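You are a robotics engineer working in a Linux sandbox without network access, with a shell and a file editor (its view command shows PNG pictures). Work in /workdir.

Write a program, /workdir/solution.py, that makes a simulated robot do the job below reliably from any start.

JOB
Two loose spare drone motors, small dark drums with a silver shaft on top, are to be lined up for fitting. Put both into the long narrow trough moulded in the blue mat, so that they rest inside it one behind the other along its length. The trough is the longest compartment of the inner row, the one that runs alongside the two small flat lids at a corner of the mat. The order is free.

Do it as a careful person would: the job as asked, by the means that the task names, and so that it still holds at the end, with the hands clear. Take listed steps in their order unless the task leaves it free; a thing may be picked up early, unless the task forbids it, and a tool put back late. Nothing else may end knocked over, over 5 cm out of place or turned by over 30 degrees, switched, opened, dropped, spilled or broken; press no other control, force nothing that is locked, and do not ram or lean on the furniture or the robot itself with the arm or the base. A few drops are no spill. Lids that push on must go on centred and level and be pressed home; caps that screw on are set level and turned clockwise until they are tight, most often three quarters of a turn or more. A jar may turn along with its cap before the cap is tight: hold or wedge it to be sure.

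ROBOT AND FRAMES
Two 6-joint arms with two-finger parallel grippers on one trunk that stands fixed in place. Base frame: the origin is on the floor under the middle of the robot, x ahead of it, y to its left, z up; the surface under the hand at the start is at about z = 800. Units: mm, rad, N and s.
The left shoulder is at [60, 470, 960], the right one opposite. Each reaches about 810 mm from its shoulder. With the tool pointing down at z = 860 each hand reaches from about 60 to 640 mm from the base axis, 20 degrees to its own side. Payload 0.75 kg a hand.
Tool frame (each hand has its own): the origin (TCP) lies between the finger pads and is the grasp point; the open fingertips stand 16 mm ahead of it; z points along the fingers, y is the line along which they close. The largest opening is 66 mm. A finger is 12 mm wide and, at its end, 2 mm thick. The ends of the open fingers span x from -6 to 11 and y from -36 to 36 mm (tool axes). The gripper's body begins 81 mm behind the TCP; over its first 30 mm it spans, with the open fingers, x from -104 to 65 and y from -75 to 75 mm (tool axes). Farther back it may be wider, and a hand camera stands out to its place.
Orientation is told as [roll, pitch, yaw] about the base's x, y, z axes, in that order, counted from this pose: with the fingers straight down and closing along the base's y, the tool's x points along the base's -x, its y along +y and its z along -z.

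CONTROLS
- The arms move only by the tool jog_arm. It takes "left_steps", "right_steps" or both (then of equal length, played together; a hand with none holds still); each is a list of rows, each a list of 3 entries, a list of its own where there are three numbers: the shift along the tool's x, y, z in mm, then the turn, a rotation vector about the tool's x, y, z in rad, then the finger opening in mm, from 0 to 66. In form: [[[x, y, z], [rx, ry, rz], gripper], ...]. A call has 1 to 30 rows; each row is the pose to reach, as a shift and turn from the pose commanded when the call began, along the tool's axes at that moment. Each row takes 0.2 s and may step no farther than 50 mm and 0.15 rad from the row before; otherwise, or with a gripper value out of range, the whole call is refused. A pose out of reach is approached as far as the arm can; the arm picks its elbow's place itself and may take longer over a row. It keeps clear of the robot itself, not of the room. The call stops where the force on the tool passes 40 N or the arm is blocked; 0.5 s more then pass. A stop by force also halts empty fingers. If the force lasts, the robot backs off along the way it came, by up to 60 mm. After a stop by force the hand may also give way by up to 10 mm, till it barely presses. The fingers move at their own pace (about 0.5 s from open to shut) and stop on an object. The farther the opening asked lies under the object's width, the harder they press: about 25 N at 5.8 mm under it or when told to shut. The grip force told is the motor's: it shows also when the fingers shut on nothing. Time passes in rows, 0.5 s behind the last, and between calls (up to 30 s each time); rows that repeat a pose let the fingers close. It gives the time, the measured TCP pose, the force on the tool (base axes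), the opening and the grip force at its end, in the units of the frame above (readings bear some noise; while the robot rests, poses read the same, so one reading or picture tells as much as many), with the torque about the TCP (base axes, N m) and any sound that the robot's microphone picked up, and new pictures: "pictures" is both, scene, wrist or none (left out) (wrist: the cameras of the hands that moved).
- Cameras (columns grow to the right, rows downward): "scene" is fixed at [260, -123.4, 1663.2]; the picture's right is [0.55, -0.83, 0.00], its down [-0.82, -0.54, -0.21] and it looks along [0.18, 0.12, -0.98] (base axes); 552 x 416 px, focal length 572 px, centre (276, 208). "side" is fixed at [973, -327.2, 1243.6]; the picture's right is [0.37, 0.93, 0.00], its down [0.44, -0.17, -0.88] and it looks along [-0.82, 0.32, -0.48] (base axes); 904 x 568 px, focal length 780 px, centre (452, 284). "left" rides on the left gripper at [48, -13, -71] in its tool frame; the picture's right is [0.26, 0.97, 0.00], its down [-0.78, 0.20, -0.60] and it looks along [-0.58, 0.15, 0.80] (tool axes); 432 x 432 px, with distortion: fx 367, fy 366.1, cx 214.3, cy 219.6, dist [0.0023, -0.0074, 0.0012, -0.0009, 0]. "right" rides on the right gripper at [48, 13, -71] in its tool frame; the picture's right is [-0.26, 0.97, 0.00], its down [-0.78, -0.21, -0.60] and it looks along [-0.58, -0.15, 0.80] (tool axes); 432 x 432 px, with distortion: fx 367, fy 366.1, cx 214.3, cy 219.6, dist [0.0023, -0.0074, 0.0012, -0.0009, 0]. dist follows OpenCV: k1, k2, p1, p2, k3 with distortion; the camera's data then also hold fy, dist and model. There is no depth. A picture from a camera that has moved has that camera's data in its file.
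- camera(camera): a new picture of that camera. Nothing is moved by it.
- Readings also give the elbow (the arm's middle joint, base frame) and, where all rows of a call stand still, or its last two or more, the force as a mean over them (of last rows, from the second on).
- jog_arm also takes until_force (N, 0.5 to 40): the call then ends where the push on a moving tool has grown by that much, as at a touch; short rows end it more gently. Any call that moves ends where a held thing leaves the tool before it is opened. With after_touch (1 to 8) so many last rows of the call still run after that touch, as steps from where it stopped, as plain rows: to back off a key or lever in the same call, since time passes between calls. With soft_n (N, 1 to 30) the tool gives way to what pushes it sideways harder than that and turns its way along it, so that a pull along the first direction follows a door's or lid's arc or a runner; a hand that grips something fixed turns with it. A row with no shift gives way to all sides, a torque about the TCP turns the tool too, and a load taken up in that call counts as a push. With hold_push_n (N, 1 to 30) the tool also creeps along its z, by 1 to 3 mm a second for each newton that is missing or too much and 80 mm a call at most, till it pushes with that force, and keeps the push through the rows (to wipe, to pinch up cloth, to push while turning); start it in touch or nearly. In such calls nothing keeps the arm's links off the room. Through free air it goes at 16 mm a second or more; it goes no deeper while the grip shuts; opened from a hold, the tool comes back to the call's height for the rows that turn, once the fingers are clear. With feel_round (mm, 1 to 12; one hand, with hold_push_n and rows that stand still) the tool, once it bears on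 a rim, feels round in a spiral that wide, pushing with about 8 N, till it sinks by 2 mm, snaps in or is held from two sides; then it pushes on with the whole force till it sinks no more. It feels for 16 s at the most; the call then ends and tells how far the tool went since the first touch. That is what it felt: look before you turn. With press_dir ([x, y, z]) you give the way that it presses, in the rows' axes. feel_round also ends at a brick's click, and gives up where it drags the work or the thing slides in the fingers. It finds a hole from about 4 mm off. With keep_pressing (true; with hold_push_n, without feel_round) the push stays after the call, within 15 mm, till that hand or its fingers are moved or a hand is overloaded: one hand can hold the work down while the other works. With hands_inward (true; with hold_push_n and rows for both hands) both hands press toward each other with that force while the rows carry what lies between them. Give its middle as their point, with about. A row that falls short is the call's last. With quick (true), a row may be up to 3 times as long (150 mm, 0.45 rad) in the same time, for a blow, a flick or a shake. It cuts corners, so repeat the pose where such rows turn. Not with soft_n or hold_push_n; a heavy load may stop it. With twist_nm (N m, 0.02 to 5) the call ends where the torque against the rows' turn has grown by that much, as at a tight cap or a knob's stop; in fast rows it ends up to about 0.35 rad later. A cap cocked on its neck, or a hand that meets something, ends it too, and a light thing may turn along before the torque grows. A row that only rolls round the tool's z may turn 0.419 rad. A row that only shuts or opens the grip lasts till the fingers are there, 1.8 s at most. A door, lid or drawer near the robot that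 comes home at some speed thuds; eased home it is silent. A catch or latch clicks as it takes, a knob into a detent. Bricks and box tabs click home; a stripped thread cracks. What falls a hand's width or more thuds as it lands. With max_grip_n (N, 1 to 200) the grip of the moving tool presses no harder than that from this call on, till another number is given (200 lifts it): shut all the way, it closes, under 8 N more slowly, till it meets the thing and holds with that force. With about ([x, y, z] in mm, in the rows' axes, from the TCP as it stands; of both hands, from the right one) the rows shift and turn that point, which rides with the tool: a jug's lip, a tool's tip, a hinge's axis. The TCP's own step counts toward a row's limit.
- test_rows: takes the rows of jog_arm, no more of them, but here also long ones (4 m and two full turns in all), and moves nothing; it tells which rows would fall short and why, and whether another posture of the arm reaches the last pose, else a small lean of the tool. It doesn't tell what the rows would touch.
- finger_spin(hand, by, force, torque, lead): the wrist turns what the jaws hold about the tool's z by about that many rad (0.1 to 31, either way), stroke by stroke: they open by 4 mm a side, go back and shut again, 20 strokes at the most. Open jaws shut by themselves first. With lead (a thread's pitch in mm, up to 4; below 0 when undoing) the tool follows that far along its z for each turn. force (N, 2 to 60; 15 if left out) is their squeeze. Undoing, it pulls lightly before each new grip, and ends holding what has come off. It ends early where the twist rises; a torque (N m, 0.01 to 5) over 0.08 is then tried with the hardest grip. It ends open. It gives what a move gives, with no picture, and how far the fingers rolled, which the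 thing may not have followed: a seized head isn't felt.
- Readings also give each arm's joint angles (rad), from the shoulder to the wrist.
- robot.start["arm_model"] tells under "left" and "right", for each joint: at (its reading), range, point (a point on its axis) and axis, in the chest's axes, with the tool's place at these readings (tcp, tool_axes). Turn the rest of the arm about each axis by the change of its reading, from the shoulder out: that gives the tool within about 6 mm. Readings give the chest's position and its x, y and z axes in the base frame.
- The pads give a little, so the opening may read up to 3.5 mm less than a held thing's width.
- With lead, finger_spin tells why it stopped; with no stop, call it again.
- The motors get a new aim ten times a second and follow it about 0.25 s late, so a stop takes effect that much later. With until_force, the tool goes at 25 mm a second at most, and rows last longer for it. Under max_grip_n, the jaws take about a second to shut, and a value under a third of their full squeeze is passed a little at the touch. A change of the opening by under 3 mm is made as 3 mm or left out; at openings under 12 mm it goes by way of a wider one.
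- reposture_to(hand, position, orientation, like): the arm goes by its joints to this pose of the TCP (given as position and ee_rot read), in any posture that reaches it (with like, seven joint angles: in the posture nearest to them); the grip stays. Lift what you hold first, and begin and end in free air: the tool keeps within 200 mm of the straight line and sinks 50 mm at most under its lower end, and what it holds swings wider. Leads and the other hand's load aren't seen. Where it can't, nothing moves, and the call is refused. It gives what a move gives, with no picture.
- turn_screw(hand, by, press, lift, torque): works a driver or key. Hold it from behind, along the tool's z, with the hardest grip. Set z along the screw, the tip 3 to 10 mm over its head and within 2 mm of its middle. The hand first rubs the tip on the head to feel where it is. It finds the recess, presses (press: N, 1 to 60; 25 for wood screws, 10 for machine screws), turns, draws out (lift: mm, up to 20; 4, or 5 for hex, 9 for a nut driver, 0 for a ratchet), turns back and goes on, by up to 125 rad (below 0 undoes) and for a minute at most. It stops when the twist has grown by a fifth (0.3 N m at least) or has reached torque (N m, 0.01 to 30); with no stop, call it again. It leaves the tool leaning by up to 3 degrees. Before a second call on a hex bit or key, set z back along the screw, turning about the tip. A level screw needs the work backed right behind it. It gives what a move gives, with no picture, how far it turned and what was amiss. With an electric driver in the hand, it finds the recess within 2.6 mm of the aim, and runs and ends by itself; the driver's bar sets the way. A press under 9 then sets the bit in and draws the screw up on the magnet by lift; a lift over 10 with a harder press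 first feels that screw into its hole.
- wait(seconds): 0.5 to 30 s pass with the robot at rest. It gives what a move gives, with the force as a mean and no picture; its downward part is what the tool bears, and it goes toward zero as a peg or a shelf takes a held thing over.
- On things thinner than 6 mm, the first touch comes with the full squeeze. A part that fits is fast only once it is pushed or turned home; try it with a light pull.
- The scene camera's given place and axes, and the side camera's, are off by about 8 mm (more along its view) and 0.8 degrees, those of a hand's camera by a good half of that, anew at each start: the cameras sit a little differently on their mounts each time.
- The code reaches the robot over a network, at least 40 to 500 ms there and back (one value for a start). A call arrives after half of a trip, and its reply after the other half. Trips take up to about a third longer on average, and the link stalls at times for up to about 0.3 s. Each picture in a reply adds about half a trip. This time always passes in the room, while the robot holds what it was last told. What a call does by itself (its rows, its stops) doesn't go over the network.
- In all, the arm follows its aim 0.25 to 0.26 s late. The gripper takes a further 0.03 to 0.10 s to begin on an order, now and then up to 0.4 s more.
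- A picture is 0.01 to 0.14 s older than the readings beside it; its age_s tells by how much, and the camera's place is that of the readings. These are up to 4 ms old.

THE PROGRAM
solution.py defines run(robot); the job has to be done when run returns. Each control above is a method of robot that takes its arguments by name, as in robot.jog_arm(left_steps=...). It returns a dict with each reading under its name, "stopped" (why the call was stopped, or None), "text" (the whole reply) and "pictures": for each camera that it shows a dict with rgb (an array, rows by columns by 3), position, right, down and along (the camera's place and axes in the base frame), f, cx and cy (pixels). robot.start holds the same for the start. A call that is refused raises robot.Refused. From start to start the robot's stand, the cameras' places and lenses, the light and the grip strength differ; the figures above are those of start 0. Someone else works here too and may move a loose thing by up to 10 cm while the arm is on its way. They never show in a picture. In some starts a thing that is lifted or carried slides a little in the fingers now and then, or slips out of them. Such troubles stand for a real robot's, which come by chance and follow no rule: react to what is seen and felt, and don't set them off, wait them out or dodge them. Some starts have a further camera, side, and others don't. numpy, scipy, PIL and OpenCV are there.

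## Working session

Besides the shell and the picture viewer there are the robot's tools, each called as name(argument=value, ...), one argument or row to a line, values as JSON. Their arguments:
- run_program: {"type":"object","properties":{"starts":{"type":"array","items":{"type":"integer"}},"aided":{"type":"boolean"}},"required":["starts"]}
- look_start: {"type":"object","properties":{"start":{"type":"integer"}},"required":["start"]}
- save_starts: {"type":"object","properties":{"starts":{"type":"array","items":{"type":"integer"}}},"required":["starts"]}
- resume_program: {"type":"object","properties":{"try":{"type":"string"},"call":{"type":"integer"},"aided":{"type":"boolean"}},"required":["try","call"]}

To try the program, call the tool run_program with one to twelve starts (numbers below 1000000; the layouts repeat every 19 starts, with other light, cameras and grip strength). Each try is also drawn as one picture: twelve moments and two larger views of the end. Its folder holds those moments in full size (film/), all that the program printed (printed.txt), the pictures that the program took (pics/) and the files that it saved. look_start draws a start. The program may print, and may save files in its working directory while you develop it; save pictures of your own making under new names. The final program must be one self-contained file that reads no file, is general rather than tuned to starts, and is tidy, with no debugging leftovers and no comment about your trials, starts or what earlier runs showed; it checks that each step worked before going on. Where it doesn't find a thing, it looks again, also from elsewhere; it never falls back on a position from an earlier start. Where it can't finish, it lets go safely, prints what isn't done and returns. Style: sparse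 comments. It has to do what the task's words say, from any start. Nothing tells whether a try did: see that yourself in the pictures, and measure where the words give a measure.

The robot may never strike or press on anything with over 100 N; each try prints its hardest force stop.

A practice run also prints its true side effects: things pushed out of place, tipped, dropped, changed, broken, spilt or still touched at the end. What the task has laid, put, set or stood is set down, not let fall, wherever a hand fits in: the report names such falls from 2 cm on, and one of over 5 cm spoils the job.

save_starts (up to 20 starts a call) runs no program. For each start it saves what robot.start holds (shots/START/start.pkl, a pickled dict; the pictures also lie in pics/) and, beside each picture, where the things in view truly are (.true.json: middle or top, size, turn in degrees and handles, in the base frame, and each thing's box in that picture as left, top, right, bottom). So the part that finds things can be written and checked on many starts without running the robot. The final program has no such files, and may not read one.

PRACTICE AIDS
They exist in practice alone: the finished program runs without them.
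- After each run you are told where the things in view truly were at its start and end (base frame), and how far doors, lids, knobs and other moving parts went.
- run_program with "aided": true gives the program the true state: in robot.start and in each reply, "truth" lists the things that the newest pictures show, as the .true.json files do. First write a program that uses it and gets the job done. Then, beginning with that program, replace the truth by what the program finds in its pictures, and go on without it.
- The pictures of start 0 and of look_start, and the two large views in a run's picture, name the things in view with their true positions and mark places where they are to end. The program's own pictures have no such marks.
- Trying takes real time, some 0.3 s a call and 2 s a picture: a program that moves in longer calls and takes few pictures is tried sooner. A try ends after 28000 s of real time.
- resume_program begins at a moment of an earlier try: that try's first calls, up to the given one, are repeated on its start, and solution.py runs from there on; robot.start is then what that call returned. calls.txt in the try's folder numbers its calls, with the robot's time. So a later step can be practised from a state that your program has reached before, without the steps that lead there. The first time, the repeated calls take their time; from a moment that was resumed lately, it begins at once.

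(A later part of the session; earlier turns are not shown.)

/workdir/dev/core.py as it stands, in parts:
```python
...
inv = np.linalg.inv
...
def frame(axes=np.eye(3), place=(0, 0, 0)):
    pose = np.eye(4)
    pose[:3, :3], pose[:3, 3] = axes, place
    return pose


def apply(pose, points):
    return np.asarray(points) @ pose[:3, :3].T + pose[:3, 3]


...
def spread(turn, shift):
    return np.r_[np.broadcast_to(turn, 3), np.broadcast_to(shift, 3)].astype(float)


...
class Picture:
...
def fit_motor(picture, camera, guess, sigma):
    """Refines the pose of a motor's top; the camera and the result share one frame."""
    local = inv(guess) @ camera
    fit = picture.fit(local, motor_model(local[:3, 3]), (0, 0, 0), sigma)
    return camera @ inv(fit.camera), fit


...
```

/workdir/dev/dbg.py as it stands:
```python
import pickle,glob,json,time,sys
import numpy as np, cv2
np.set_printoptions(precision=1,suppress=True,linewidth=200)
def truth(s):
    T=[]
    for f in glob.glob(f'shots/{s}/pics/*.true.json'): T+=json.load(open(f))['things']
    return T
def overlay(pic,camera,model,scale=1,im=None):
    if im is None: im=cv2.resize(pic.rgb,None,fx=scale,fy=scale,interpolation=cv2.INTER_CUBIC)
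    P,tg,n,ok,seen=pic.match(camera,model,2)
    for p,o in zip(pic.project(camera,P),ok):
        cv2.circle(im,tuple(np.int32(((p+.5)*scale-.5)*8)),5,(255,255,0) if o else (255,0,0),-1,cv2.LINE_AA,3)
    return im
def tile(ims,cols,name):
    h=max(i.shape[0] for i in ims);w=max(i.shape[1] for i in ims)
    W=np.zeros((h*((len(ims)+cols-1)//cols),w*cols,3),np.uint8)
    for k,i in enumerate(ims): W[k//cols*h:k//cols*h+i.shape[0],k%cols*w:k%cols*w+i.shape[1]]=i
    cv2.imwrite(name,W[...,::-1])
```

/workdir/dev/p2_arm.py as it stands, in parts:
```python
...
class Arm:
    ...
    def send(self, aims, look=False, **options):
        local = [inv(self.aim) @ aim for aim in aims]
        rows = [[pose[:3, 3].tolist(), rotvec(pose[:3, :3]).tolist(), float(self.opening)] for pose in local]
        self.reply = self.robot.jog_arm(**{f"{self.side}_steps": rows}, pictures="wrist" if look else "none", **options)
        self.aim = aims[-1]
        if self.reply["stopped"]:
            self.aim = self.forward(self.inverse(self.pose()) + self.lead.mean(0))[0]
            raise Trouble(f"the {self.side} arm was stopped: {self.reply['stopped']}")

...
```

run_program(
  starts=[0,1,2],
)

```text
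start 0: the program ran to its end; ended at 326 s after 118 calls; force stops 0; side effects: none; picture: runs/003_start0/film.png
truly, at the start (base frame, mm): spare motor middle [440.0, -40.0, 804.0], turned -90.0 degrees; long mat tray top [536.0, -92.0, 802.0], turned -90.0 degrees; spare motor middle [460.0, -110.0, 804.0], turned -90.0 degrees; spare motor's bell middle [440.0, -40.0, 813.0], turned to -0.0 degrees (shut 0.0, open 360.0); silicone work mat middle [447.0, -225.0, 803.0], turned -90.0 degrees; spare motor's bell middle [460.0, -110.0, 813.0], turned to -0.0 degrees (shut 0.0, open 360.0); outer screw box lid middle [579.0, -39.0, 807.0], turned to -0.0 degrees (shut 0.0, open 150.0); inner screw box lid middle [579.0, -115.0, 807.0], turned to -0.0 degrees (shut 0.0, open 150.0); battery pack middle [660.0, -200.0, 824.0], turned -90.0 degrees; battery pack middle [665.0, 10.0, 824.0], turned -90.0 degrees; black wire of the yellow pack middle [668.0, 85.0, 817.0]; plug of the yellow pack middle [665.0, 137.0, 809.0], turned 0.0 degrees; red wire of the yellow pack middle [677.0, 85.0, 817.0]; black wire of the red pack middle [663.0, -125.0, 817.0]; red wire of the red pack middle [672.0, -125.0, 817.0]; circuit board middle [650.0, -360.0, 806.0], turned -82.0 degrees
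truly, at the end (base frame, mm): spare motor middle [440.0, -40.0, 804.0], turned -90.0 degrees; long mat tray top [537.0, -92.0, 802.0], turned -90.0 degrees; spare motor middle [505.0, -106.0, 806.0], turned 62.0 degrees; silicone work mat middle [448.0, -225.0, 803.0], turned -90.0 degrees; spare motor's bell middle [503.0, -106.0, 815.0], turned to -57.7 degrees (shut 0.0, open 360.0); circuit board middle [650.0, -360.0, 806.0], turned -82.0 degrees; brass insert middle [645.0, -480.0, 822.0], slid to 0.0 (shut 0.0, open 5.0); circuit board middle [650.0, -410.0, 806.0], turned -90.0 degrees; spare motor's bell middle [440.0, -40.0, 813.0], turned to 0.0 degrees (shut 0.0, open 360.0); printed camera mount middle [645.0, -480.0, 812.0], turned -90.0 degrees; inner screw box lid middle [579.0, -115.0, 807.0], turned to -0.0 degrees (shut 0.0, open 150.0); throttle stick middle [703.0, 274.0, 861.0], turned to -25.0 degrees (shut -25.0, open 25.0); battery pack middle [660.0, -200.0, 824.0], turned -90.0 degrees
truly, parts that move: spare motor's bell turns from 0 (shut) to 360 (open) degrees: -0 at the start, -0 to -0 on the way, 0 at the end; spare motor's bell turns from 0 (shut) to 360 (open) degrees: -0 at the start, -0 to -0 on the way, -0 at the end; outer screw box lid turns from 0 (shut) to 150 (open) degrees: -0 at the start, -0 to -0 on the way, -0 at the end; inner screw box lid turns from 0 (shut) to 150 (open) degrees: -0 at the start, -0 to -0 on the way, -0 at the end; brass insert slides from 0 (shut) to 5 (open) mm: 0 at the start, 0 to 0 on the way, 0 at the end; throttle stick turns from -25 (shut) to 25 (open) degrees: -25 at the start, -25 to -25 on the way, -25 at the end; spare motor's bell turns from 0 (shut) to 360 (open) degrees: 16 at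 the start, 16 to 16 on the way, 16 at the end; spare motor's bell turns from 0 (shut) to 360 (open) degrees: 2.4 at the start, 2 to 2.4 on the way, 2 at the end
.3] F [-11.7, -13.6, -2.5] gap 48.0 0.0
      look True offset [-0.9  0.6 -4.2] twist [0.7 3.3 2.5] tool [-47.6 125.2 136.5]
plan right [ 56. 119.  18.] [16. 24. 24.] 130.0 2
   #106 t290.3 right by [ 77.5 -17.5 -25.1] miss [-2.   2.7 -0.2] F [-9.3, -7.8, 1.2] gap 48.0 0.0
      look True offset [-0.8 -0.2 -4.5] twist [0.3 3.3 2.8] tool [ 28.  109.5 110.9]
pick 90 [ 55.6 119.8  18.2] [ 24.6   9.  -86.1]
   #107 t292.6 right by [ 12.6   3.6 -40. ] miss [ 0.7 -0.4 -0.4] F [-13.1, -12.1, 0.6] gap 48.0 0.1
      look True offset [-0.7 -1.2 -4.8] twist [0.4 3.1 2.9] tool [ 41.3 111.6  70.2]
pick 48 [ 58.9 120.3  17.8] [ 14.6   7.3 -45.8]
   #108 t295.4 right by [ 11.    5.7 -32.3] miss [-0.2  1.2 -0.4] F [-13.7, -11.6, 1.7] gap 48.0 0.1
      look True offset [ 0.1 -1.3 -5.2] twist [0.4 2.8 2.9] tool [ 52.9 118.5  37.1]
pick 14 [ 56.5 119.9  16.1] [  0.5   0.  -14.4]
   #109 t297.6 right by [  0.5   0.  -14.4] miss [3.  0.6 2.1] F [2.5, 3.7, 5.9] gap 48.0 0.0
      look True offset [ 0.5 -1.3 -5.8] twist [0.7 2.6 2.9] tool [ 56.8 119.1  24.2]
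trouble: the motor isn't where it was
   #110 t300.7 right by [-15.9  -7.   57.4] miss [-0.6 -3.  -9.4] F [15.5, 14.1, -4.4] gap 48.0 0.0
   #111 t305.0 right by [-187.4 -263.8  142. ] miss [-0.6 -1.2  5.6] F [10.5, 6.5, 1.7] gap 48.0 0.1
motors at [[56.0, 119.0], [-8.0, 185.0]]
   #113 t310.2 right by [102.6 280.8 -84.8] miss [-1.8 -1.3 -0.3] F [-11.5, -15.0, -3.8] gap 48.0 0.0
      look True offset [-0.8  0.7 -4.1] twist [0.8 3.3 2.5] tool [-48.2 125.7 136.4]
plan right [ 56. 119.  18.] [16. 24. 24.] 130.0 2
   #114 t313.0 right by [ 78. -18. -25.] miss [-1.3  2.2 -1.1] F [-11.6, -9.6, 0.5] gap 48.0 0.0
      look True offset [-0.8 -0.2 -4.6] twist [0.3 3.3 2.9] tool [ 28.5 108.9 109.8]
pick 90 [ 55.6 119.8  18.3] [ 24.1   9.6 -85. ]
   #115 t315.2 right by [ 12.    4.2 -38.8] miss [ 0.  -0.5 -0.8] F [-13.0, -12.0, 1.3] gap 48.0 0.1
      look True offset [-0.4 -1.1 -5.1] twist [0.4 3.  2.9] tool [ 40.9 111.7  69.7]
pick 48 [ 58.9 120.2  17.9] [ 15.    7.2 -45.2]
   #116 t318.0 right by [ 11.4   5.6 -31.7] miss [0.6 0.6 0. ] F [-14.1, -12.0, 3.1] gap 48.0 0.1
      look True offset [-0.1 -1.3 -5.1] twist [0.5 2.8 2.9] tool [ 53.2 117.7  38. ]
trouble: the motor isn't where it was
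   #117 t321.1 right by [-15.3  -6.6  57.6] miss [-1.4 -0.1 -9.2] F [15.0, 13.3, -3.6] gap 48.0 0.0
   #118 t325.4 right by [-184.2 -265.7  128.5] miss [-0.3 -2.5  5.7] F [10.4, 6.0, 3.4] gap 48.0 0.1
Not done: 0 of 2 motors are in the trough.

start 1: the program crashed; ended at 20 s after 8 calls; force stops 0; side effects: none; picture: runs/003_start1/film.png
truly, at the start (base frame, mm): spare motor middle [440.0, 10.0, 804.0], turned -90.0 degrees; long mat tray top [536.0, -42.0, 802.0], turned -90.0 degrees; spare motor middle [460.0, -60.0, 804.0], turned -90.0 degrees; spare motor's bell middle [440.0, 10.0, 813.0], turned to -0.0 degrees (shut 0.0, open 360.0); spare motor's bell middle [460.0, -60.0, 813.0], turned to -0.0 degrees (shut 0.0, open 360.0); silicone work mat middle [447.0, -175.0, 803.0], turned -90.0 degrees; outer screw box lid middle [579.0, 11.0, 807.0], turned to -0.0 degrees (shut 0.0, open 150.0); inner screw box lid middle [579.0, -65.0, 807.0], turned to -0.0 degrees (shut 0.0, open 150.0); black wire of the yellow pack middle [668.0, 135.0, 817.0]; battery pack middle [665.0, 60.0, 824.0], turned -90.0 degrees; plug of the yellow pack middle [665.0, 187.0, 809.0], turned 0.0 degrees; red wire of the yellow pack middle [677.0, 135.0, 817.0]; plug of the red pack middle [660.0, -23.0, 809.0], turned 0.0 degrees; pitch stick middle [714.0, 236.0, 863.0], turned to 0.0 degrees (shut -25.0, open 25.0); battery pack middle [660.0, -150.0, 824.0], turned -90.0 degrees; pitch gimbal middle [714.0, 236.0, 839.0], turned to -0.0 degrees (shut -25.0, open 25.0)
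truly, at the end (base frame, mm): spare motor middle [440.0, 10.0, 804.0], turned -90.0 degrees; long mat tray top [536.0, -42.0, 802.0], turned -90.0 degrees; spare motor middle [460.0, -60.0, 804.0], turned -90.0 degrees; spare motor's bell middle [460.0, -60.0, 813.0], turned to -0.0 degrees (shut 0.0, open 360.0); spare motor's bell middle [440.0, 10.0, 813.0], turned to -0.0 degrees (shut 0.0, open 360.0); silicone work mat middle [447.0, -175.0, 803.0], turned -90.0 degrees; inner screw box lid middle [579.0, -65.0, 807.0], turned to -0.0 degrees (shut 0.0, open 150.0); outer screw box lid middle [579.0, 11.0, 807.0], turned to -0.0 degrees (shut 0.0, open 150.0); black wire of the red pack middle [663.0, -75.0, 817.0]; plug of the red pack middle [660.0, -23.0, 809.0], turned 0.0 degrees; battery pack middle [660.0, -150.0, 824.0], turned -90.0 degrees; red wire of the red pack middle [672.0, -75.0, 817.0]; battery pack middle [665.0, 60.0, 824.0], turned -90.0 degrees; battery pack middle [740.0, -120.0, 824.0], turned -90.0 degrees; black wire of the green pack middle [743.0, -45.0, 817.0]; black wire of the yellow pack middle [668.0, 135.0, 817.0]
truly, parts that move: spare motor's bell turns from 0 (shut) to 360 (open) degrees: -0 at the start, -0 to -0 on the way, -0 at the end; spare motor's bell turns from 0 (shut) to 360 (open) degrees: -0 at the start, -0 to -0 on the way, -0 at the end; outer screw box lid turns from 0 (shut) to 150 (open) degrees: -0 at the start, -0 to -0 on the way, -0 at the end; inner screw box lid turns from 0 (shut) to 150 (open) degrees: -0 at the start, -0 to -0 on the way, -0 at the end; pitch stick turns from -25 (shut) to 25 (open) degrees: 0 at the start, 0 to 0 on the way, 0 at the end; pitch gimbal turns from -25 (shut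) to 25 (open) degrees: -0 at the start, -0 to -0 on the way, -0 at the end; throttle stick turns from -25 (shut) to 25 (open) degrees: -25 at the start, -25 to -25 on the way, -25 at the end
   #1 t2.7 left by [-24.4 228.2  28.7] miss [-0.1  1.2  2.8] F [11.4, -5.9, 3.1] gap 66.0 0.0
   #2 t5.4 right by [ -13.3 -204.9  -59.9] miss [ 1.4 -0.1  1.6] F [10.5, 6.1, 5.4] gap 66.0 0.0
motors at [[14.0, 114.0], [-6.0, 183.0]]
   #4 t10.8 right by [ 89.8 320.9 -86.6] miss [1.7 1.4 5. ] F [-11.5, -17.2, -3.6] gap 48.0 0.0
      look False offset [0. 0. 0.] twist [0. 0. 0.] tool [-43.3 126.4 140. ]
   #5 t12.7 right by [-27.  -56.2  10. ] miss [-0.8  2.5 -3.6] F [11.3, 16.0, 0.8] gap 48.0 0.0
      look False offset [0. 0. 0.] twist [0. 0. 0.] tool [-70.8  72.5 146.4]
   #6 t14.8 right by [ 11.2  87.4 -26.4] miss [0.6 1.1 1.9] F [-11.9, -19.2, -2.4] gap 48.0 0.1
      look False offset [0. 0. 0.] twist [0. 0. 0.] tool [-59.4 161.1 121.9]
   #7 t17.2 right by [  28.8 -141.2    8.1] miss [-0.4  0.4 -2.1] F [12.7, 13.5, 0.7] gap 48.0 0.1
      look False offset [0. 0. 0.] twist [0. 0. 0.] tool [-30.4  20.4 127.9]
trouble: the right hand can't make out the mat
plan right [ 14. 114.  18.] [16. 24. 24.] 130.0 2
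   #8 t19.4 right by [ 18.6  82.  -16.5] miss [ 0.2 -0.2 -0.4] F [-9.8, -13.4, 0.1] gap 48.0 0.1
      look False offset [0. 0. 0.] twist [0. 0. 0.] tool [-12.  102.3 111. ]
Traceback (most recent call last):
  File "solution.py", line 813, in run
    _run(_Rec(robot))
    ~~~~^^^^^^^^^^^^^
  File "solution.py", line 767, in run
    if job.step():
       ~~~~~~~~^^
  File "solution.py", line 759, in step
    self.place(plan, self.pick(plan))
                     ~~~~~~~~~^^^^^^
  File "solution.py", line 676, in pick
    top = self.track(hand, top)
  File "solution.py", line 661, in track
    pose = hand.measure(frame(place=top), spread(1e-3, (4, 4, 2)))
  File "solution.py", line 805, in _me
    out = _meas(s, guess, sigma)
  File "solution.py", line 511, in measure
    top, fit = fit_motor(self.picture, self.camera(), guess, sigma)
                                       ~~~~~~~~~~~^^
  File "solution.py", line 475, in camera
    return self.tool() @ self.mount
           ~~~~~~~~~~~~^~~~~~~~~~~~
ValueError: matmul: Input operand 1 does not have enough dimensions (has 0, gufunc core with signature (n?,k),(k,m?)->(n?,m?) requires 1)

start 2: the program crashed; ended at 18 s after 7 calls; force stops 0; side effects: none; picture: runs/003_start2/film.png
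truly, at the start (base frame, mm): spare motor middle [440.0, 60.0, 804.0], turned -90.0 degrees; long mat tray top [537.0, 8.0, 802.0], turned -90.0 degrees; spare motor middle [460.0, -10.0, 804.0], turned -90.0 degrees; spare motor's bell middle [440.0, 60.0, 813.0], turned to -0.0 degrees (shut 0.0, open 360.0); spare motor's bell middle [460.0, -10.0, 813.0], turned to -0.0 degrees (shut 0.0, open 360.0); outer screw box lid middle [579.0, 61.0, 807.0], turned to -0.0 degrees (shut 0.0, open 150.0); silicone work mat middle [447.0, -125.0, 803.0], turned -90.0 degrees; black wire of the yellow pack middle [668.0, 185.0, 817.0]; plug of the yellow pack middle [665.0, 237.0, 809.0], turned 0.0 degrees; red wire of the yellow pack middle [677.0, 185.0, 817.0]; battery pack middle [665.0, 110.0, 824.0], turned -90.0 degrees; inner screw box lid middle [579.0, -15.0, 807.0], turned to -0.0 degrees (shut 0.0, open 150.0); pitch stick middle [714.0, 286.0, 863.0], turned to 0.0 degrees (shut -25.0, open 25.0); pitch gimbal middle [714.0, 286.0, 839.0], turned to -0.0 degrees (shut -25.0, open 25.0); plug of the red pack middle [660.0, 27.0, 809.0], turned 0.0 degrees; throttle stick middle [703.0, 374.0, 861.0], turned to -25.0 degrees (shut -25.0, open 25.0)
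truly, at the end (base frame, mm): spare motor middle [440.0, 60.0, 804.0], turned -90.0 degrees; long mat tray top [537.0, 8.0, 802.0], turned -90.0 degrees; spare motor middle [460.0, -10.0, 804.0], turned -90.0 degrees; spare motor's bell middle [460.0, -10.0, 813.0], turned to -0.0 degrees (shut 0.0, open 360.0); spare motor's bell middle [440.0, 60.0, 813.0], turned to -0.0 degrees (shut 0.0, open 360.0); silicone work mat middle [447.0, -125.0, 803.0], turned -90.0 degrees; inner screw box lid middle [579.0, -15.0, 807.0], turned to -0.0 degrees (shut 0.0, open 150.0); outer screw box lid middle [579.0, 61.0, 807.0], turned to -0.0 degrees (shut 0.0, open 150.0); black wire of the red pack middle [663.0, -25.0, 817.0]; plug of the red pack middle [660.0, 27.0, 809.0], turned 0.0 degrees; battery pack middle [660.0, -100.0, 824.0], turned -90.0 degrees; red wire of the red pack middle [672.0, -25.0, 817.0]; battery pack middle [665.0, 110.0, 824.0], turned -90.0 degrees; battery pack middle [740.0, -70.0, 824.0], turned -90.0 degrees; black wire of the yellow pack middle [668.0, 185.0, 817.0]; black wire of the green pack middle [743.0, 5.0, 817.0]
truly, parts that move: spare motor's bell turns from 0 (shut) to 360 (open) degrees: -0 at the start, -0 to -0 on the way, -0 at the end; spare motor's bell turns from 0 (shut) to 360 (open) degrees: -0 at the start, -0 to -0 on the way, -0 at the end; outer screw box lid turns from 0 (shut) to 150 (open) degrees: -0 at the start, -0 to -0 on the way, -0 at the end; inner screw box lid turns from 0 (shut) to 150 (open) degrees: -0 at the start, -0 to -0 on the way, -0 at the end; pitch stick turns from -25 (shut) to 25 (open) degrees: 0 at the start, 0 to 0 on the way, 0 at the end; pitch gimbal turns from -25 (shut) to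 25 (open) degrees: -0 at the start, -0 to -0 on the way, -0 at the end; throttle stick turns from -25 (shut) to 25 (open) degrees: -25 at the start, -25 to -25 on the way, -25 at the end
   #1 t2.5 left by [-91.6 160.4  27.8] miss [0.5 0.6 2.5] F [11.4, -6.2, 3.5] gap 66.0 0.0
   #2 t5.6 right by [  24.7 -279.1  -44.6] miss [0.8 2.2 1.8] F [12.8, 5.9, 5.1] gap 66.0 0.1
motors at [[-8.0, 185.0], [12.0, 116.0]]
   #4 t11.5 right by [ 92.8 370.7 -86.8] miss [ 2.6 -0.6  5.5] F [-16.6, -26.8, -6.5] gap 48.0 0.1
      look False offset [0. 0. 0.] twist [0. 0. 0.] tool [-42.4 124.4 140.5]
   #5 t13.4 right by [-27.6 -54.5   9.5] miss [-0.2  2.6 -6.5] F [14.2, 21.4, 2.9] gap 48.0 0.0
      look False offset [0. 0. 0.] twist [0. 0. 0.] tool [-70.2  72.6 143.5]
   #6 t15.3 right by [ 40.3 -52.5 -13.5] miss [ 1.2 -0.3  1.1] F [15.0, 18.6, 0.2] gap 48.0 0.0
      look False offset [0. 0. 0.] twist [0. 0. 0.] tool [-28.8  19.7 131.1]
trouble: the right hand can't make out the mat
plan right [ 12. 116.  18.] [16. 24. 24.] 72.0 2
   #7 t17.6 right by [ 15.5  84.8 -19.7] miss [-0.5 -0.5  0.7] F [-12.5, -17.1, -0.8] gap 48.0 0.0
      look False offset [0. 0. 0.] twist [0. 0. 0.] tool [-13.7 104.  112.1]
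Traceback (most recent call last):
  File "solution.py", line 813, in run
    _run(_Rec(robot))
    ~~~~^^^^^^^^^^^^^
  File "solution.py", line 767, in run
    if job.step():
       ~~~~~~~~^^
  File "solution.py", line 759, in step
    self.place(plan, self.pick(plan))
                     ~~~~~~~~~^^^^^^
  File "solution.py", line 676, in pick
    top = self.track(hand, top)
  File "solution.py", line 661, in track
    pose = hand.measure(frame(place=top), spread(1e-3, (4, 4, 2)))
  File "solution.py", line 805, in _me
    out = _meas(s, guess, sigma)
  File "solution.py", line 511, in measure
    top, fit = fit_motor(self.picture, self.camera(), guess, sigma)
                                       ~~~~~~~~~~~^^
  File "solution.py", line 475, in camera
    return self.tool() @ self.mount
           ~~~~~~~~~~~~^~~~~~~~~~~~
ValueError: matmul: Input operand 1 does not have enough dimensions (has 0, gufunc core with signature (n?,k),(k,m?)->(n?,m?) requires 1)
```

```bash
cd /workdir; head -80 runs/003_start0/printed.txt; ls runs/003_start0 runs/003_start0/pics | head -40
```

```text
   #1 t3.4 left by [-48.3 308.9  30.2] miss [0.6 1.2 2.5] F [11.8, -6.3, 3.6] gap 66.0 0.1
   #2 t5.9 right by [ -61.1 -158.9    7.8] miss [-0.5 -0.4  1.4] F [11.9, 6.0, 2.4] gap 66.0 0.0
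motors at [[12.0, 115.0], [-8.0, 185.0]]
   #4 t11.5 right by [103.1 278.7 -86.4] miss [1.3 1.  3. ] F [-12.4, -14.9, -3.7] gap 48.0 0.1
      look False offset [0. 0. 0.] twist [0. 0. 0.] tool [-43.7 126.  138. ]
   #5 t13.7 right by [-26.3 -56.   12. ] miss [ 0.6  2.7 -2.5] F [12.6, 14.3, 1.8] gap 48.0 0.1
      look True offset [-0.9 -1.3 -3.7] twist [0.3 3.2 2.2] tool [-70.4  71.4 143.8]
plan right [ 12. 115.  18.] [16. 24. 24.] 130.0 2
   #6 t16.4 right by [ 57.2  32.2 -32.4] miss [1.5 1.  3.5] F [-8.3, -8.1, 0.5] gap 48.0 0.0
      look True offset [-0.1 -1.1 -4.9] twist [0.6 3.2 2.9] tool [-10.8 104.8 113.7]
pick 90 [ 13.  115.1  18.1] [ 20.8   9.  -89. ]
   #7 t18.7 right by [  8.7   3.6 -42.9] miss [ 1.3  0.1 -0.3] F [-10.6, -10.6, 2.9] gap 48.0 0.1
      look True offset [ 0.4 -1.4 -5.2] twist [0.8 3.  3.1] tool [ -0.3 108.1  70.2]
pick 48 [ 13.  115.2  18. ] [ 10.3   5.7 -45.6]
   #8 t21.5 right by [  6.7   4.2 -32.1] miss [1.8 2.6 3.3] F [-6.7, -6.1, 4.1] gap 48.0 0.0
      look True offset [ 0.9 -1.2 -5.4] twist [1.1 3.  3.3] tool [  8.8 115.1  41.2]
pick 14 [ 12.7 115.5  18.1] [  1.   -1.  -16.5]
   #9 t23.7 right by [  1.   -1.  -16.5] miss [ 0.5  0.6 -0. ] F [-13.1, -11.2, 3.0] gap 48.0 0.0
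      look True offset [ 1.3 -1.  -5.6] twist [1.3 2.8 3.6] tool [ 10.6 115.   24.5]
pick 0 [ 12.7 116.   18.1] [-0.9 -0.3  0.1]
   #11 t27.7 right by [-0.  -0.  13.3] miss [ 0.2  0.  -2. ] F [-1.2, -1.6, -6.4] gap 3.1 25.1
      look True offset [ 0.7 -0.4 -5.8] twist [1.4 2.9 3.6] tool [ 12.3 117.   36.6]
trouble: the motor isn't in the fingers
   #13 t32.2 right by [-15.7  -7.   57.5] miss [ 0.  -0.8 -3.4] F [6.7, 6.8, -5.7] gap 48.0 0.0
   #14 t36.3 right by [-144.  -263.2  122.4] miss [-0.3  0.6  4.8] F [10.4, 6.1, 1.7] gap 48.0 0.2
motors at [[14.0, 117.0], [-8.0, 185.0]]
   #16 t42.0 right by [102.2 278.2 -84. ] miss [-1.1 -4.7 -1.4] F [-11.7, -13.2, -0.8] gap 48.0 0.1
      look True offset [-0.7  1.6 -4.4] twist [0.9 3.3 2.7] tool [-47.5 122.4 135. ]
plan right [ 14. 117.  18.] [16. 24. 24.] 130.0 2
   #17 t44.4 right by [ 36.3 -16.8 -23.6] miss [ 0.6  2.2 -2.5] F [12.3, 14.5, -0.9] gap 48.0 0.0
      look True offset [-0.4 -0.4 -4.8] twist [0.7 3.2 3. ] tool [-10.3 105.7 108.5]
pick 90 [ 15.7 117.8  18.1] [ 23.   10.8 -83.8]
   #18 t46.8 right by [ 10.9   5.4 -37.6] miss [ 0.7  1.1 -1. ] F [-11.3, -11.0, 1.6] gap 48.0 0.0
      look True offset [ 0.3 -0.9 -4.9] twist [0.8 3.2 3.2] tool [  2.  111.7  69.8]
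pick 48 [ 15.7 117.8  18.1] [ 10.7   4.7 -45.1]
   #19 t49.5 right by [  7.1   3.2 -31.7] miss [0.5 1.  0.2] F [-12.1, -11.8, 3.2] gap 48.0 0.2
      look True offset [ 0.9 -1.2 -5.3] twist [1.2 3.  3.4] tool [ 10.2 115.7  37.9]
pick 14 [ 15.3 117.9  18.3] [  2.1   0.9 -13. ]
   #20 t51.9 right by [  2.1   0.9 -13. ] miss [1.2 0.3 0.4] F [-11.9, -10.5, 2.6] gap 48.0 0.1
      look True offset [ 1.7 -0.5 -6. ] twist [1.3 2.8 3.5] tool [ 14.4 117.5  24.6]
pick 0 [ 15.7 118.4  17.9] [-1.7 -0.4 -0.1]
trouble: the right arm was stopped: stopped in row 4 (right hand): the held thing left the tool; the commanded pose is now the measured one
   #24 t60.9 right by [-15.5  -6.8  57.6] miss [-1.2 -1.3 -6.8] F [12.6, 12.3, -3.0] gap 47.7 0.0
   #25 t65.0 right by [-145.5 -264.7  126.6] miss [-1.8 -2.1  4.7] F [11.3, 6.1, 2.1] gap 47.7 0.1
motors at [[16.0, 119.0], [-8.0, 185.0]]
   #27 t70.3 right by [102.6 281.  -83.7] miss [-1.3 -1.3 -0.2] F [-9.9, -12.6, -2.9] gap 47.7 0.2
      look True offset [-0.7  1.4 -4.6] twist [1.  3.2 2.7] tool [-48.8 125.7 136.2]
plan right [ 16. 119.  18.] [16. 24. 24.] 130.0 2
   #28 t72.9 right by [ 38.6 -18.1 -24.8] miss [-0.3  1.3 -5.6] F [12.8, 12.8, 0.0] gap 47.7 0.1
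      look True offset [-0.3 -0.5 -4.6] twist [0.6 3.3 3.1] tool [-10.1 107.  105.8]
pick 90 [ 16.  119.4  18.1] [ 23.1  11.1 -81.1]
   #29 t75.2 right by [ 11.    5.7 -35. ] miss [-0.7 -0.   0.5] F [-12.1, -11.7, 2.2] gap 47.7 0.1
      look True offset [ 0.1 -1.  -4.8] twist [0.8 3.1 3.2] tool [  0.7 112.2  71.1]
pick 48 [ 16.  119.6  18. ] [ 12.3   6.1 -46.5]
   #30 t78.0 right by [  8.8   4.5 -33.1] miss [0.8 1.  0.5] F [-11.8, -11.2, 1.9] gap 47.7 0.0
      look True offset [ 0.5 -1.3 -5.1] twist [1.2 3.  3.3] tool [ 10.7 117.4  38.2]
trouble: the motor isn't where it was
   #31 t81.0 right by [-15.4  -6.5  57.6] miss [-0.7 -1.2 -8.2] F [11.7, 11.2, -5.2] gap 47.7 0.1
plan right [ 49. 160.  19.] [16. 24. 24.] 130.0 2
   #32 t83.0 right by [29.1 39.2 24.6] miss [-2.   0.1 -2.3] F [-14.8, -16.1, -3.0] gap 47.7 0.2
      look True offset [-0.6 -0.6 -5.1] twist [0.5 3.2 2.7] tool [ 20.6 149.6 109.9]
pick 90 [ 51.1 161.2  18.5] [ 27.5  10.2 -84.9]
   #33 t85.3 right by [ 15.4   4.8 -38.7] miss [0.1 2.  0.4] F [-14.7, -14.3, -0.1] gap 47.7 0.0
      look True offset [-0.2 -1.  -4.7] twist [0.6 3.2 2.8] tool [ 36.4 156.   72. ]
pick 48 [ 51.  161.3  18.5] [ 11.5   4.  -46.9]
   #34 t88.0 right by [  8.    2.5 -33.5] miss [ 1.2 -0.2  0.4] F [-14.1, -12.4, 2.7] gap 47.7 0.1
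      look True offset [-0.1 -1.2 -4.7] twist [0.8 3.2 3.1] tool [ 45.8 158.1  38.9]
pick 14 [ 50.5 161.4  18.8] [  1.7   2.  -13.5]
   #35 t90.4 right by [  1.7   2.  -13.5] miss [-0.1  0.6  0.1] F [-11.5, -9.5, 4.3] gap 47.7 0.0
      look True offset [ 0.4 -1.1 -5.1] twist [0.9 3.  3.1] tool [ 47.9 160.7  25.1]
pick 0 [ 50.3 161.5  18.8] [-0.5 -0.6  0.3]
   #37 t94.5 right by [ 0.  -0.  13.9] miss [-1.1 -1.1 -5.7] F [2.9, 3.2, -6.4] gap 26.0 24.8
      look True offset [ 0.2 -0.4 -5.5] twist [1.  3.  3.1] tool [ 47.6 160.7  33.6]
   #38 t97.2 right by [ 38.6 -32.    5.2] miss [-1.9  2.6  1.8] F [-17.8, -13.5, 1.9] gap 3.1 25.7
      look True offset [-0.9 -0.3 -5. ] twist [0.3 2.7 2.8] tool [ 83.3 131.4  41.1]
trouble: the motor isn't in the fingers
   #40 t102.0 right by [-14.5  -7.4  57.7] miss [ 0.4 -1.5 -6.2] F [18.1, 14.6, -3.2] gap 48.0 0.1
   #41 t106.5 right by [-219.6 -273.5  125.6] miss [-0.6 -1.1  6.4] F [9.9, 5.8, 2.3] gap 48.0 0.1
motors at [[56.0, 119.0], [-8.0, 184.0]]
   #43 t111.8 right by [104.  279.7 -86.4] miss [-1.1 -2.4 -1.8] F [-11.9, -14.7, -3.4] gap 48.0 0.0
runs/003_start0:
calls.txt
film
film.png
log.pkl
pics
printed.txt
solution.py

runs/003_start0/pics:
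000_left.json
000_left.png
000_right.json
000_right.png
000_scene.json
000_scene.png
000_side.json
000_side.png
004_scene.json
004_scene.png
005_right.json
005_right.png
007_right.json
007_right.png
008_right.json
008_right.png
009_right.json
009_right.png
011_right.json
011_right.png
012_right.json
012_right.png
015_right.json
015_right.png
021_scene.json
021_scene.png
022_right.json
022_right.png
024_right.json
024_right.png
```

View /workdir/runs/003_start0/film.png

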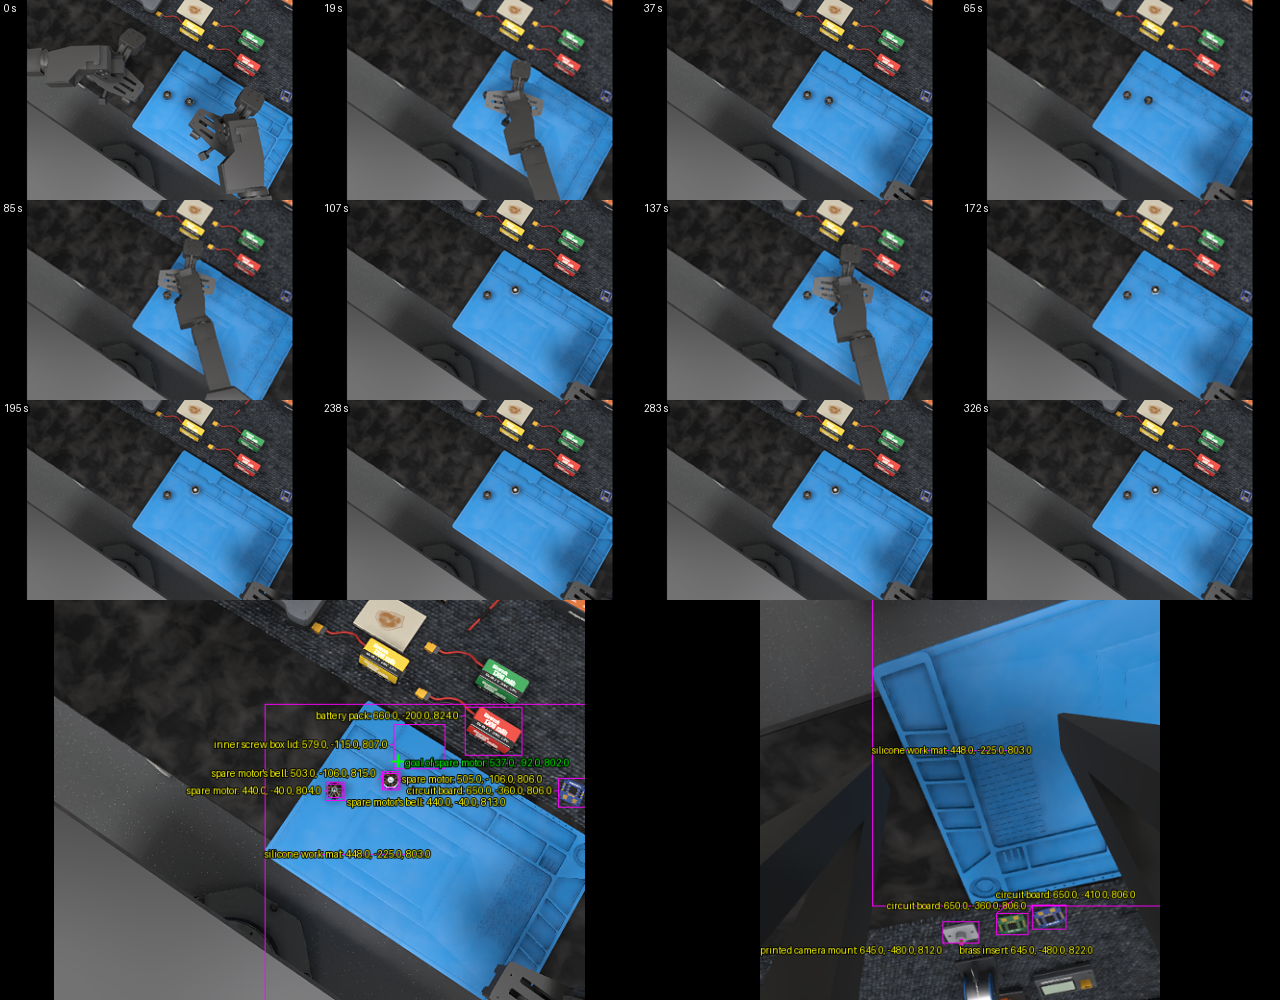

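```bash
cd /workdir; cat runs/003_start0/calls.txt | head -45 | cut -c1-250; python3 - <<'E'
import pickle,sys
sys.path.insert(0,'dev')
from dbg import *
L,K=pickle.load(open('runs/003_start0/log.pkl','rb'))
ims=[]
for i in (8,9,11,20,35,37,38,30):
    r=L[i][2]
    im=cv2.resize(r['pictures']['right']['rgb'],None,fx=1,fy=1).copy()
    cv2.putText(im,str(i),(5,25),0,0.8,(255,255,0),2)
    ims.append(im)
tile(ims,4,'m0.png')
for i in (10,11,21,22,36,37,38): print(i,L[i][0],L[i][2]['text'][:900]);print()
E
```

```text
1 3.4 s jog_arm
2 5.9 s jog_arm
3 6.2 s camera
4 11.5 s jog_arm
5 13.7 s jog_arm
6 16.4 s jog_arm
7 18.7 s jog_arm
8 21.5 s jog_arm
9 23.7 s jog_arm
10 26.1 s jog_arm
11 27.7 s jog_arm
12 29.9 s jog_arm
13 32.2 s jog_arm
14 36.3 s jog_arm
15 36.6 s camera
16 42.0 s jog_arm
17 44.4 s jog_arm
18 46.8 s jog_arm
19 49.5 s jog_arm
20 51.9 s jog_arm
21 54.2 s jog_arm
22 56.7 s jog_arm
23 58.6 s jog_arm
24 60.9 s jog_arm
25 65.0 s jog_arm
26 65.3 s camera
27 70.3 s jog_arm
28 72.9 s jog_arm
29 75.2 s jog_arm
30 78.0 s jog_arm
31 81.0 s jog_arm
32 83.0 s jog_arm
33 85.3 s jog_arm
34 88.0 s jog_arm
35 90.4 s jog_arm
36 92.8 s jog_arm
37 94.5 s jog_arm
38 97.2 s jog_arm
39 99.6 s jog_arm
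40 102.0 s jog_arm
41 106.5 s jog_arm
42 106.8 s camera
43 111.8 s jog_arm
44 114.4 s jog_arm
45 116.7 s jog_arm
10 jog_arm time_s: 26.1
left_position: [298.1, 372.7, 1022.1]
left_ee_rot: [-0.019, -0.017, 0.003]
left_ft_force: [3.9, -2.3, -0.3]
left_mean force: [4.19, -2.15, -0.28]
left_wrist_torque: [0.03, -0.12, 0.05]
left_finger_gap: 66.0
left_grip_force: 0.0
left_joint angles: [0.379, -0.342, 0.0, 2.049, 0.012, 1.412, 0.379]
left_elbow: [19.2, 485.9, 1262.8]
right_position: [459.0, -99.2, 831.1]
right_ee_rot: [0.005, -0.342, 0.485]
right_ft_force: [-0.6, 0.9, 6.2]
right_mean force: [-4.81, -3.68, 4.58]
right_wrist_torque: [-0.45, 0.31, -0.09]
right_finger_gap: 26.4
right_grip_force: 25.2
right_joint angles: [0.784, 0.613, 0.0, 1.489, -0.143, 0.717, 0.389]
right_elbow: [217.0, -314.1, 1171.1]
right joints allow a turn about the tool's z of: [2.618, -3.316]
chest position: [-0.1, -0.1, 960.0]
chest axes: [[1.0, 0.0, 0.0001], [0.0, 1.0, 0.0], [-0.0001, 0.0, 1.0]]

11 jog_arm time_s: 27.7
left_position: [298.0, 372.7, 1022.2]
left_ee_rot: [-0.019, -0.017, 0.003]
left_ft_force: [3.2, -2.3, -0.6]
left_wrist_torque: [0.03, -0.09, 0.01]
left_finger_gap: 66.0
left_grip_force: 0.2
left_joint angles: [0.379, -0.342, 0.0, 2.049, 0.012, 1.412, 0.379]
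left_elbow: [19.2, 485.9, 1262.8]
right_position: [459.2, -99.2, 842.4]
right_ee_rot: [0.003, -0.338, 0.485]
right_ft_force: [-1.2, -1.6, -6.4]
right_wrist_torque: [0.32, -0.29, 0.0]
right_finger_gap: 3.1
right_grip_force: 25.1
right_joint angles: [0.782, 0.597, 0.0, 1.475, -0.138, 0.749, 0.382]
right_elbow: [214.0, -316.1, 1174.9]
right joints allow a turn about the tool's z of: [2.618, -3.316]
chest position: [0.0, -0.1, 960.0]
chest axes: [[1.0, 0.0, 0.0], [0.0, 1.0, 0.0], [0.0, 0.0, 1.0]]

21 jog_arm time_s: 54.2
left_position: [297.4, 372.8, 1022.6]
left_ee_rot: [-0.021, -0.017, 0.003]
left_ft_force: [2.7, -1.7, -0.2]
left_mean force: [3.01, -1.3, -0.12]
left_wrist_torque: [0.0, -0.03, 0.04]
left_finger_gap: 66.0
left_grip_force: 0.2
left_joint angles: [0.379, -0.346, 0.0, 2.051, 0.012, 1.414, 0.379]
left_elbow: [17.9, 486.9, 1261.9]
right_position: [462.2, -97.1, 832.3]
right_ee_rot: [0.004, -0.34, 0.487]
right_ft_force: [-7.3, -8.0, 3.4]
right_mean force: [-10.69, -9.93, 2.99]
right_wrist_torque: [0.16, 0.02, -0.03]
right_finger_gap: 26.4
right_grip_force: 24.6
right_joint angles: [0.782, 0.623, 0.0, 1.464, -0.14, 0.733, 0.382]
right_elbow: [219.1, -313.2, 1169.1]
right joints allow a turn about the tool's z of: [2.618, -3.316]
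chest position: [0.0, -0.1, 960.0]
chest axes: [[1.0, 0.0, 0.0], [0.0, 1.0, 0.0], [0.0, 0.0, 1.0]]

22 jog_arm time_s: 56.7
left_position: [297.4, 372.8, 1022.6]
left_ee_rot: [-0.021, -0.019, 0.003]
left_ft_force: [-3.0, 2.9, -2.2]
left_wrist_torque: [-0.19, -0.15, 0.01]
left_finger_gap: 66.0
left_grip_force: 0.0
left_joint angles: [0.379, -0.346, 0.0, 2.051, 0.012, 1.414, 0.379]
left_elbow: [17.1, 486.8, 1261.9]
right_position: [461.7, -96.7, 842.3]
right_ee_rot: [0.001, -0.333, 0.492]
right_ft_force: [3.4, 3.7, 0.3]
right_wrist_torque: [-0.21, 0.11, -0.01]
right_finger_gap: 3.1
right_grip_force: 25.1
right_joint angles: [0.782, 0.609, 0.0, 1.45, -0.131, 0.766, 0.368]
right_elbow: [217.1, -315.1, 1172.2]
right joints allow a turn about the tool's z of: [2.618, -3.316]
chest position: [0.0, -0.1, 960.0]
chest axes: [[1.0, 0.0, 0.0], [0.0, 1.0, 0.0], [0.0, 0.0, 1.0]]
stopped in row 4 (right hand): the held thing left the tool; the commanded pose is now the measured one

36 jog_arm time_s: 92.8
left_position: [297.4, 372.4, 1022.7]
left_ee_rot: [-0.019, -0.019, 0.002]
left_ft_force: [0.0, 0.7, -0.4]
left_mean force: [-0.25, 0.37, 0.06]
left_wrist_torque: [-0.02, 0.01, -0.05]
left_finger_gap: 66.0
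left_grip_force: 0.0
left_joint angles: [0.382, -0.346, 0.0, 2.049, 0.01, 1.414, 0.38]
left_elbow: [18.0, 487.0, 1262.0]
right_position: [496.1, -54.4, 830.9]
right_ee_rot: [0.0, -0.344, 0.48]
right_ft_force: [-14.1, -15.1, 1.6]
right_mean force: [-14.27, -14.3, 2.51]
right_wrist_torque: [0.38, -0.25, 0.03]
right_finger_gap: 26.4
right_grip_force: 25.2
right_joint angles: [0.796, 0.806, 0.0, 1.126, -0.136, 0.888, 0.386]
right_elbow: [239.9, -285.9, 1125.0]
right joints allow a turn about the tool's z of: [2.618, -3.316]
chest position: [0.0, -0.1, 960.0]
chest axes: [[1.0, 0.0, 0.0], [0.0, 1.0, 0.0], [0.0, 0.0, 1.0]]

37 jog_arm time_s: 94.5
left_position: [297.4, 372.4, 1022.7]
left_ee_rot: [-0.02, -0.019, 0.0]
left_ft_force: [0.1, 0.6, 0.2]
left_wrist_torque: [0.01, 0.02, -0.06]
left_finger_gap: 66.0
left_grip_force: 0.2
left_joint angles: [0.382, -0.346, 0.0, 2.049, 0.01, 1.414, 0.38]
left_elbow: [18.0, 487.0, 1262.0]
right_position: [495.0, -55.5, 839.1]
right_ee_rot: [-0.003, -0.331, 0.478]
right_ft_force: [2.9, 3.2, -6.4]
right_wrist_torque: [0.29, -0.32, 0.03]
right_finger_gap: 26.0
right_grip_force: 24.8
right_joint angles: [0.796, 0.794, 0.0, 1.115, -0.133, 0.922, 0.382]
right_elbow: [238.9, -286.9, 1128.1]
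right joints allow a turn about the tool's z of: [2.618, -3.316]
chest position: [0.0, -0.1, 960.0]
chest axes: [[1.0, 0.0, 0.0], [0.0, 1.0, 0.0], [0.0, 0.0, 1.0]]

38 jog_arm time_s: 97.2
left_position: [297.4, 372.4, 1022.7]
left_ee_rot: [-0.02, -0.019, 0.0]
left_ft_force: [0.0, 0.3, -0.6]
left_wrist_torque: [-0.03, 0.02, -0.05]
left_finger_gap: 66.0
left_grip_force: 0.1
left_joint angles: [0.382, -0.346, 0.0, 2.049, 0.01, 1.414, 0.38]
left_elbow: [18.0, 487.0, 1262.0]
right_position: [531.7, -84.9, 846.1]
right_ee_rot: [0.007, -0.33, 0.475]
right_ft_force: [-17.8, -13.5, 1.9]
right_wrist_torque: [0.28, -0.11, -0.02]
right_finger_gap: 3.1
right_grip_force: 25.7
right_joint angles: [0.707, 0.812, 0.0, 1.056, -0.082, 0.951, 0.267]
right_elbow: [257.2, -302.0, 1123.1]
right joints allow a turn about the tool's z of: [2.793, -3.316]
chest position: [-0.1, -0.1, 960.0]
chest axes: [[1.0, 0.0, 0.0001], [0.0, 1.0, 0.0], [-0.0001, 0.0, 1.0]]
```

View /workdir/m0.png

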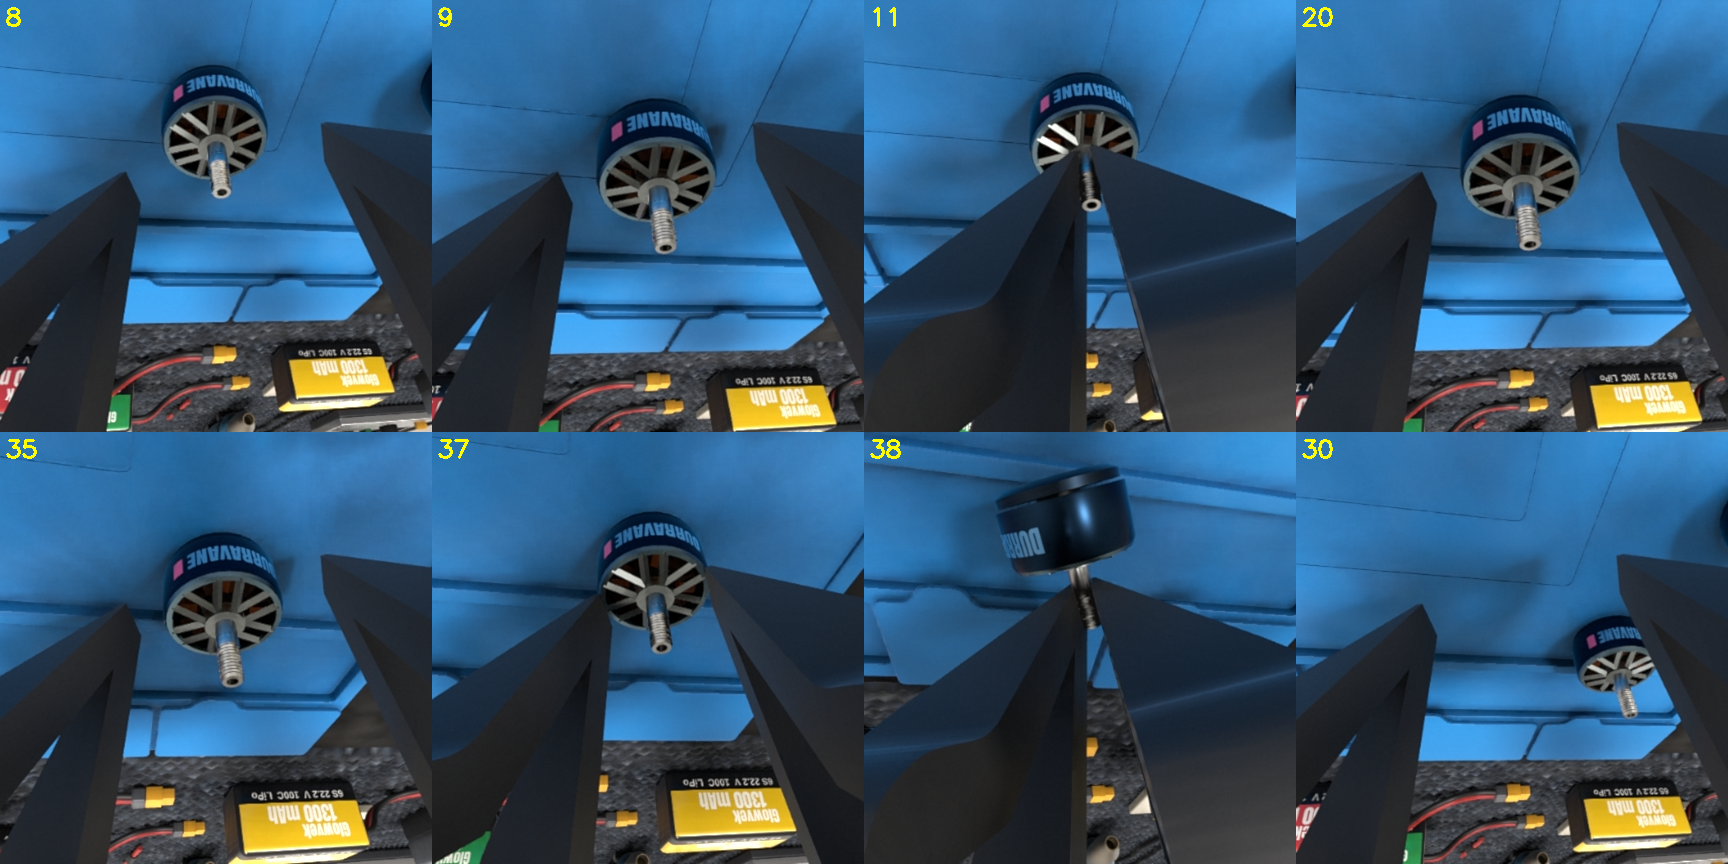

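```bash
cd /workdir; python3 - <<'E'
import pickle,sys
sys.path.insert(0,'dev')
from dbg import *
from core import *
L,K=pickle.load(open('runs/003_start0/log.pkl','rb'))
print(K[0]['mount'][:3,3])
for k in K:
    if k['call'] in (9,11,20,35,37,38):
        tool=k['camera']@inv(k['mount'])
        print(k['call'],'tip',apply(tool,(0,0,16)),[(g[:3,3].round(1),None if o is None else (o[:3,3].round(1),np.degrees(o[:2,2]).round(1))) for g,s,o in k['tops']])
        pic=Picture(L[k['call']][2]['pictures']['right'])
        if k['tops']:
            t,f=fit_motor(pic,k['camera'],k['tops'][0][0],spread((.1,.1,1e-3),6)); print('    free',t[:3,3],np.degrees(t[:2,2]),f.count,f.share)
        else:
            t,f=fit_motor(pic,k['camera'],frame(place=(12.7,116,18)),spread((.1,.1,1e-3),6)); print('    free',t[:3,3],np.degrees(t[:2,2]),f.count,f.share)
E
grep -n "trouble\|gap 2[0-9]\|gap 3\.[0-9]" runs/003_start0/printed.txt | cut -c1-200
```

```text
[ 41.7   8.6 -64.5]
9 tip [ 14.7 116.7   9.2] [(array([ 12.7, 115.5,  18.1]), (array([ 12.7, 116. ,  18.1]), array([-0.,  0.])))]
    free [ 14.  116.2  16.8] [-2.2 -0.2] 85 0.9239130434782609
11 tip [ 16.5 118.8  21.3] []
    free [ 16.4 118.5  16.8] [-1.1 -0.3] 56 0.9333333333333333
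20 tip [ 18.5 119.2   9.3] [(array([ 15.3, 117.9,  18.3]), (array([ 15.7, 118.4,  17.9]), array([-0.,  0.])))]
    free [ 17.3 118.7  16.4] [-2.5 -0.3] 85 0.9239130434782609
35 tip [ 52.  162.6   9.7] [(array([ 50.5, 161.4,  18.8]), (array([ 50.3, 161.5,  18.8]), array([-0.,  0.])))]
    free [ 51.9 161.9  17.3] [-2.3 -0.3] 82 0.9213483146067416
37 tip [ 51.7 162.5  18.3] [(array([ 50.1, 161.4,  27.4]), (array([ 48.3, 161.1,  21.1]), array([2.1, 1.4])))]
    free [ 51.1 162.1  17.7] [-1.4  0.1] 72 0.9863013698630136
38 tip [ 87.2 133.4  25.7] []
    free [ 12.7 116.   18. ] [0. 0.] 0 0.0
21:   #11 t27.7 right by [-0.  -0.  13.3] miss [ 0.2  0.  -2. ] F [-1.2, -1.6, -6.4] gap 3.1 25.1
23:trouble: the motor isn't in the fingers
42:trouble: the right arm was stopped: stopped in row 4 (right hand): the held thing left the tool; the commanded pose is now the measured one
57:trouble: the motor isn't where it was
72:   #37 t94.5 right by [ 0.  -0.  13.9] miss [-1.1 -1.1 -5.7] F [2.9, 3.2, -6.4] gap 26.0 24.8
74:   #38 t97.2 right by [ 38.6 -32.    5.2] miss [-1.9  2.6  1.8] F [-17.8, -13.5, 1.9] gap 3.1 25.7
76:trouble: the motor isn't in the fingers
94:trouble: the motor isn't where it was
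109:trouble: the motor isn't where it was
127:trouble: the motor isn't where it was
145:trouble: the motor isn't where it was
163:trouble: the motor isn't where it was
178:trouble: the motor isn't where it was
196:trouble: the motor isn't where it was
214:trouble: the motor isn't where it was
232:trouble: the motor isn't where it was
247:trouble: the motor isn't where it was
```

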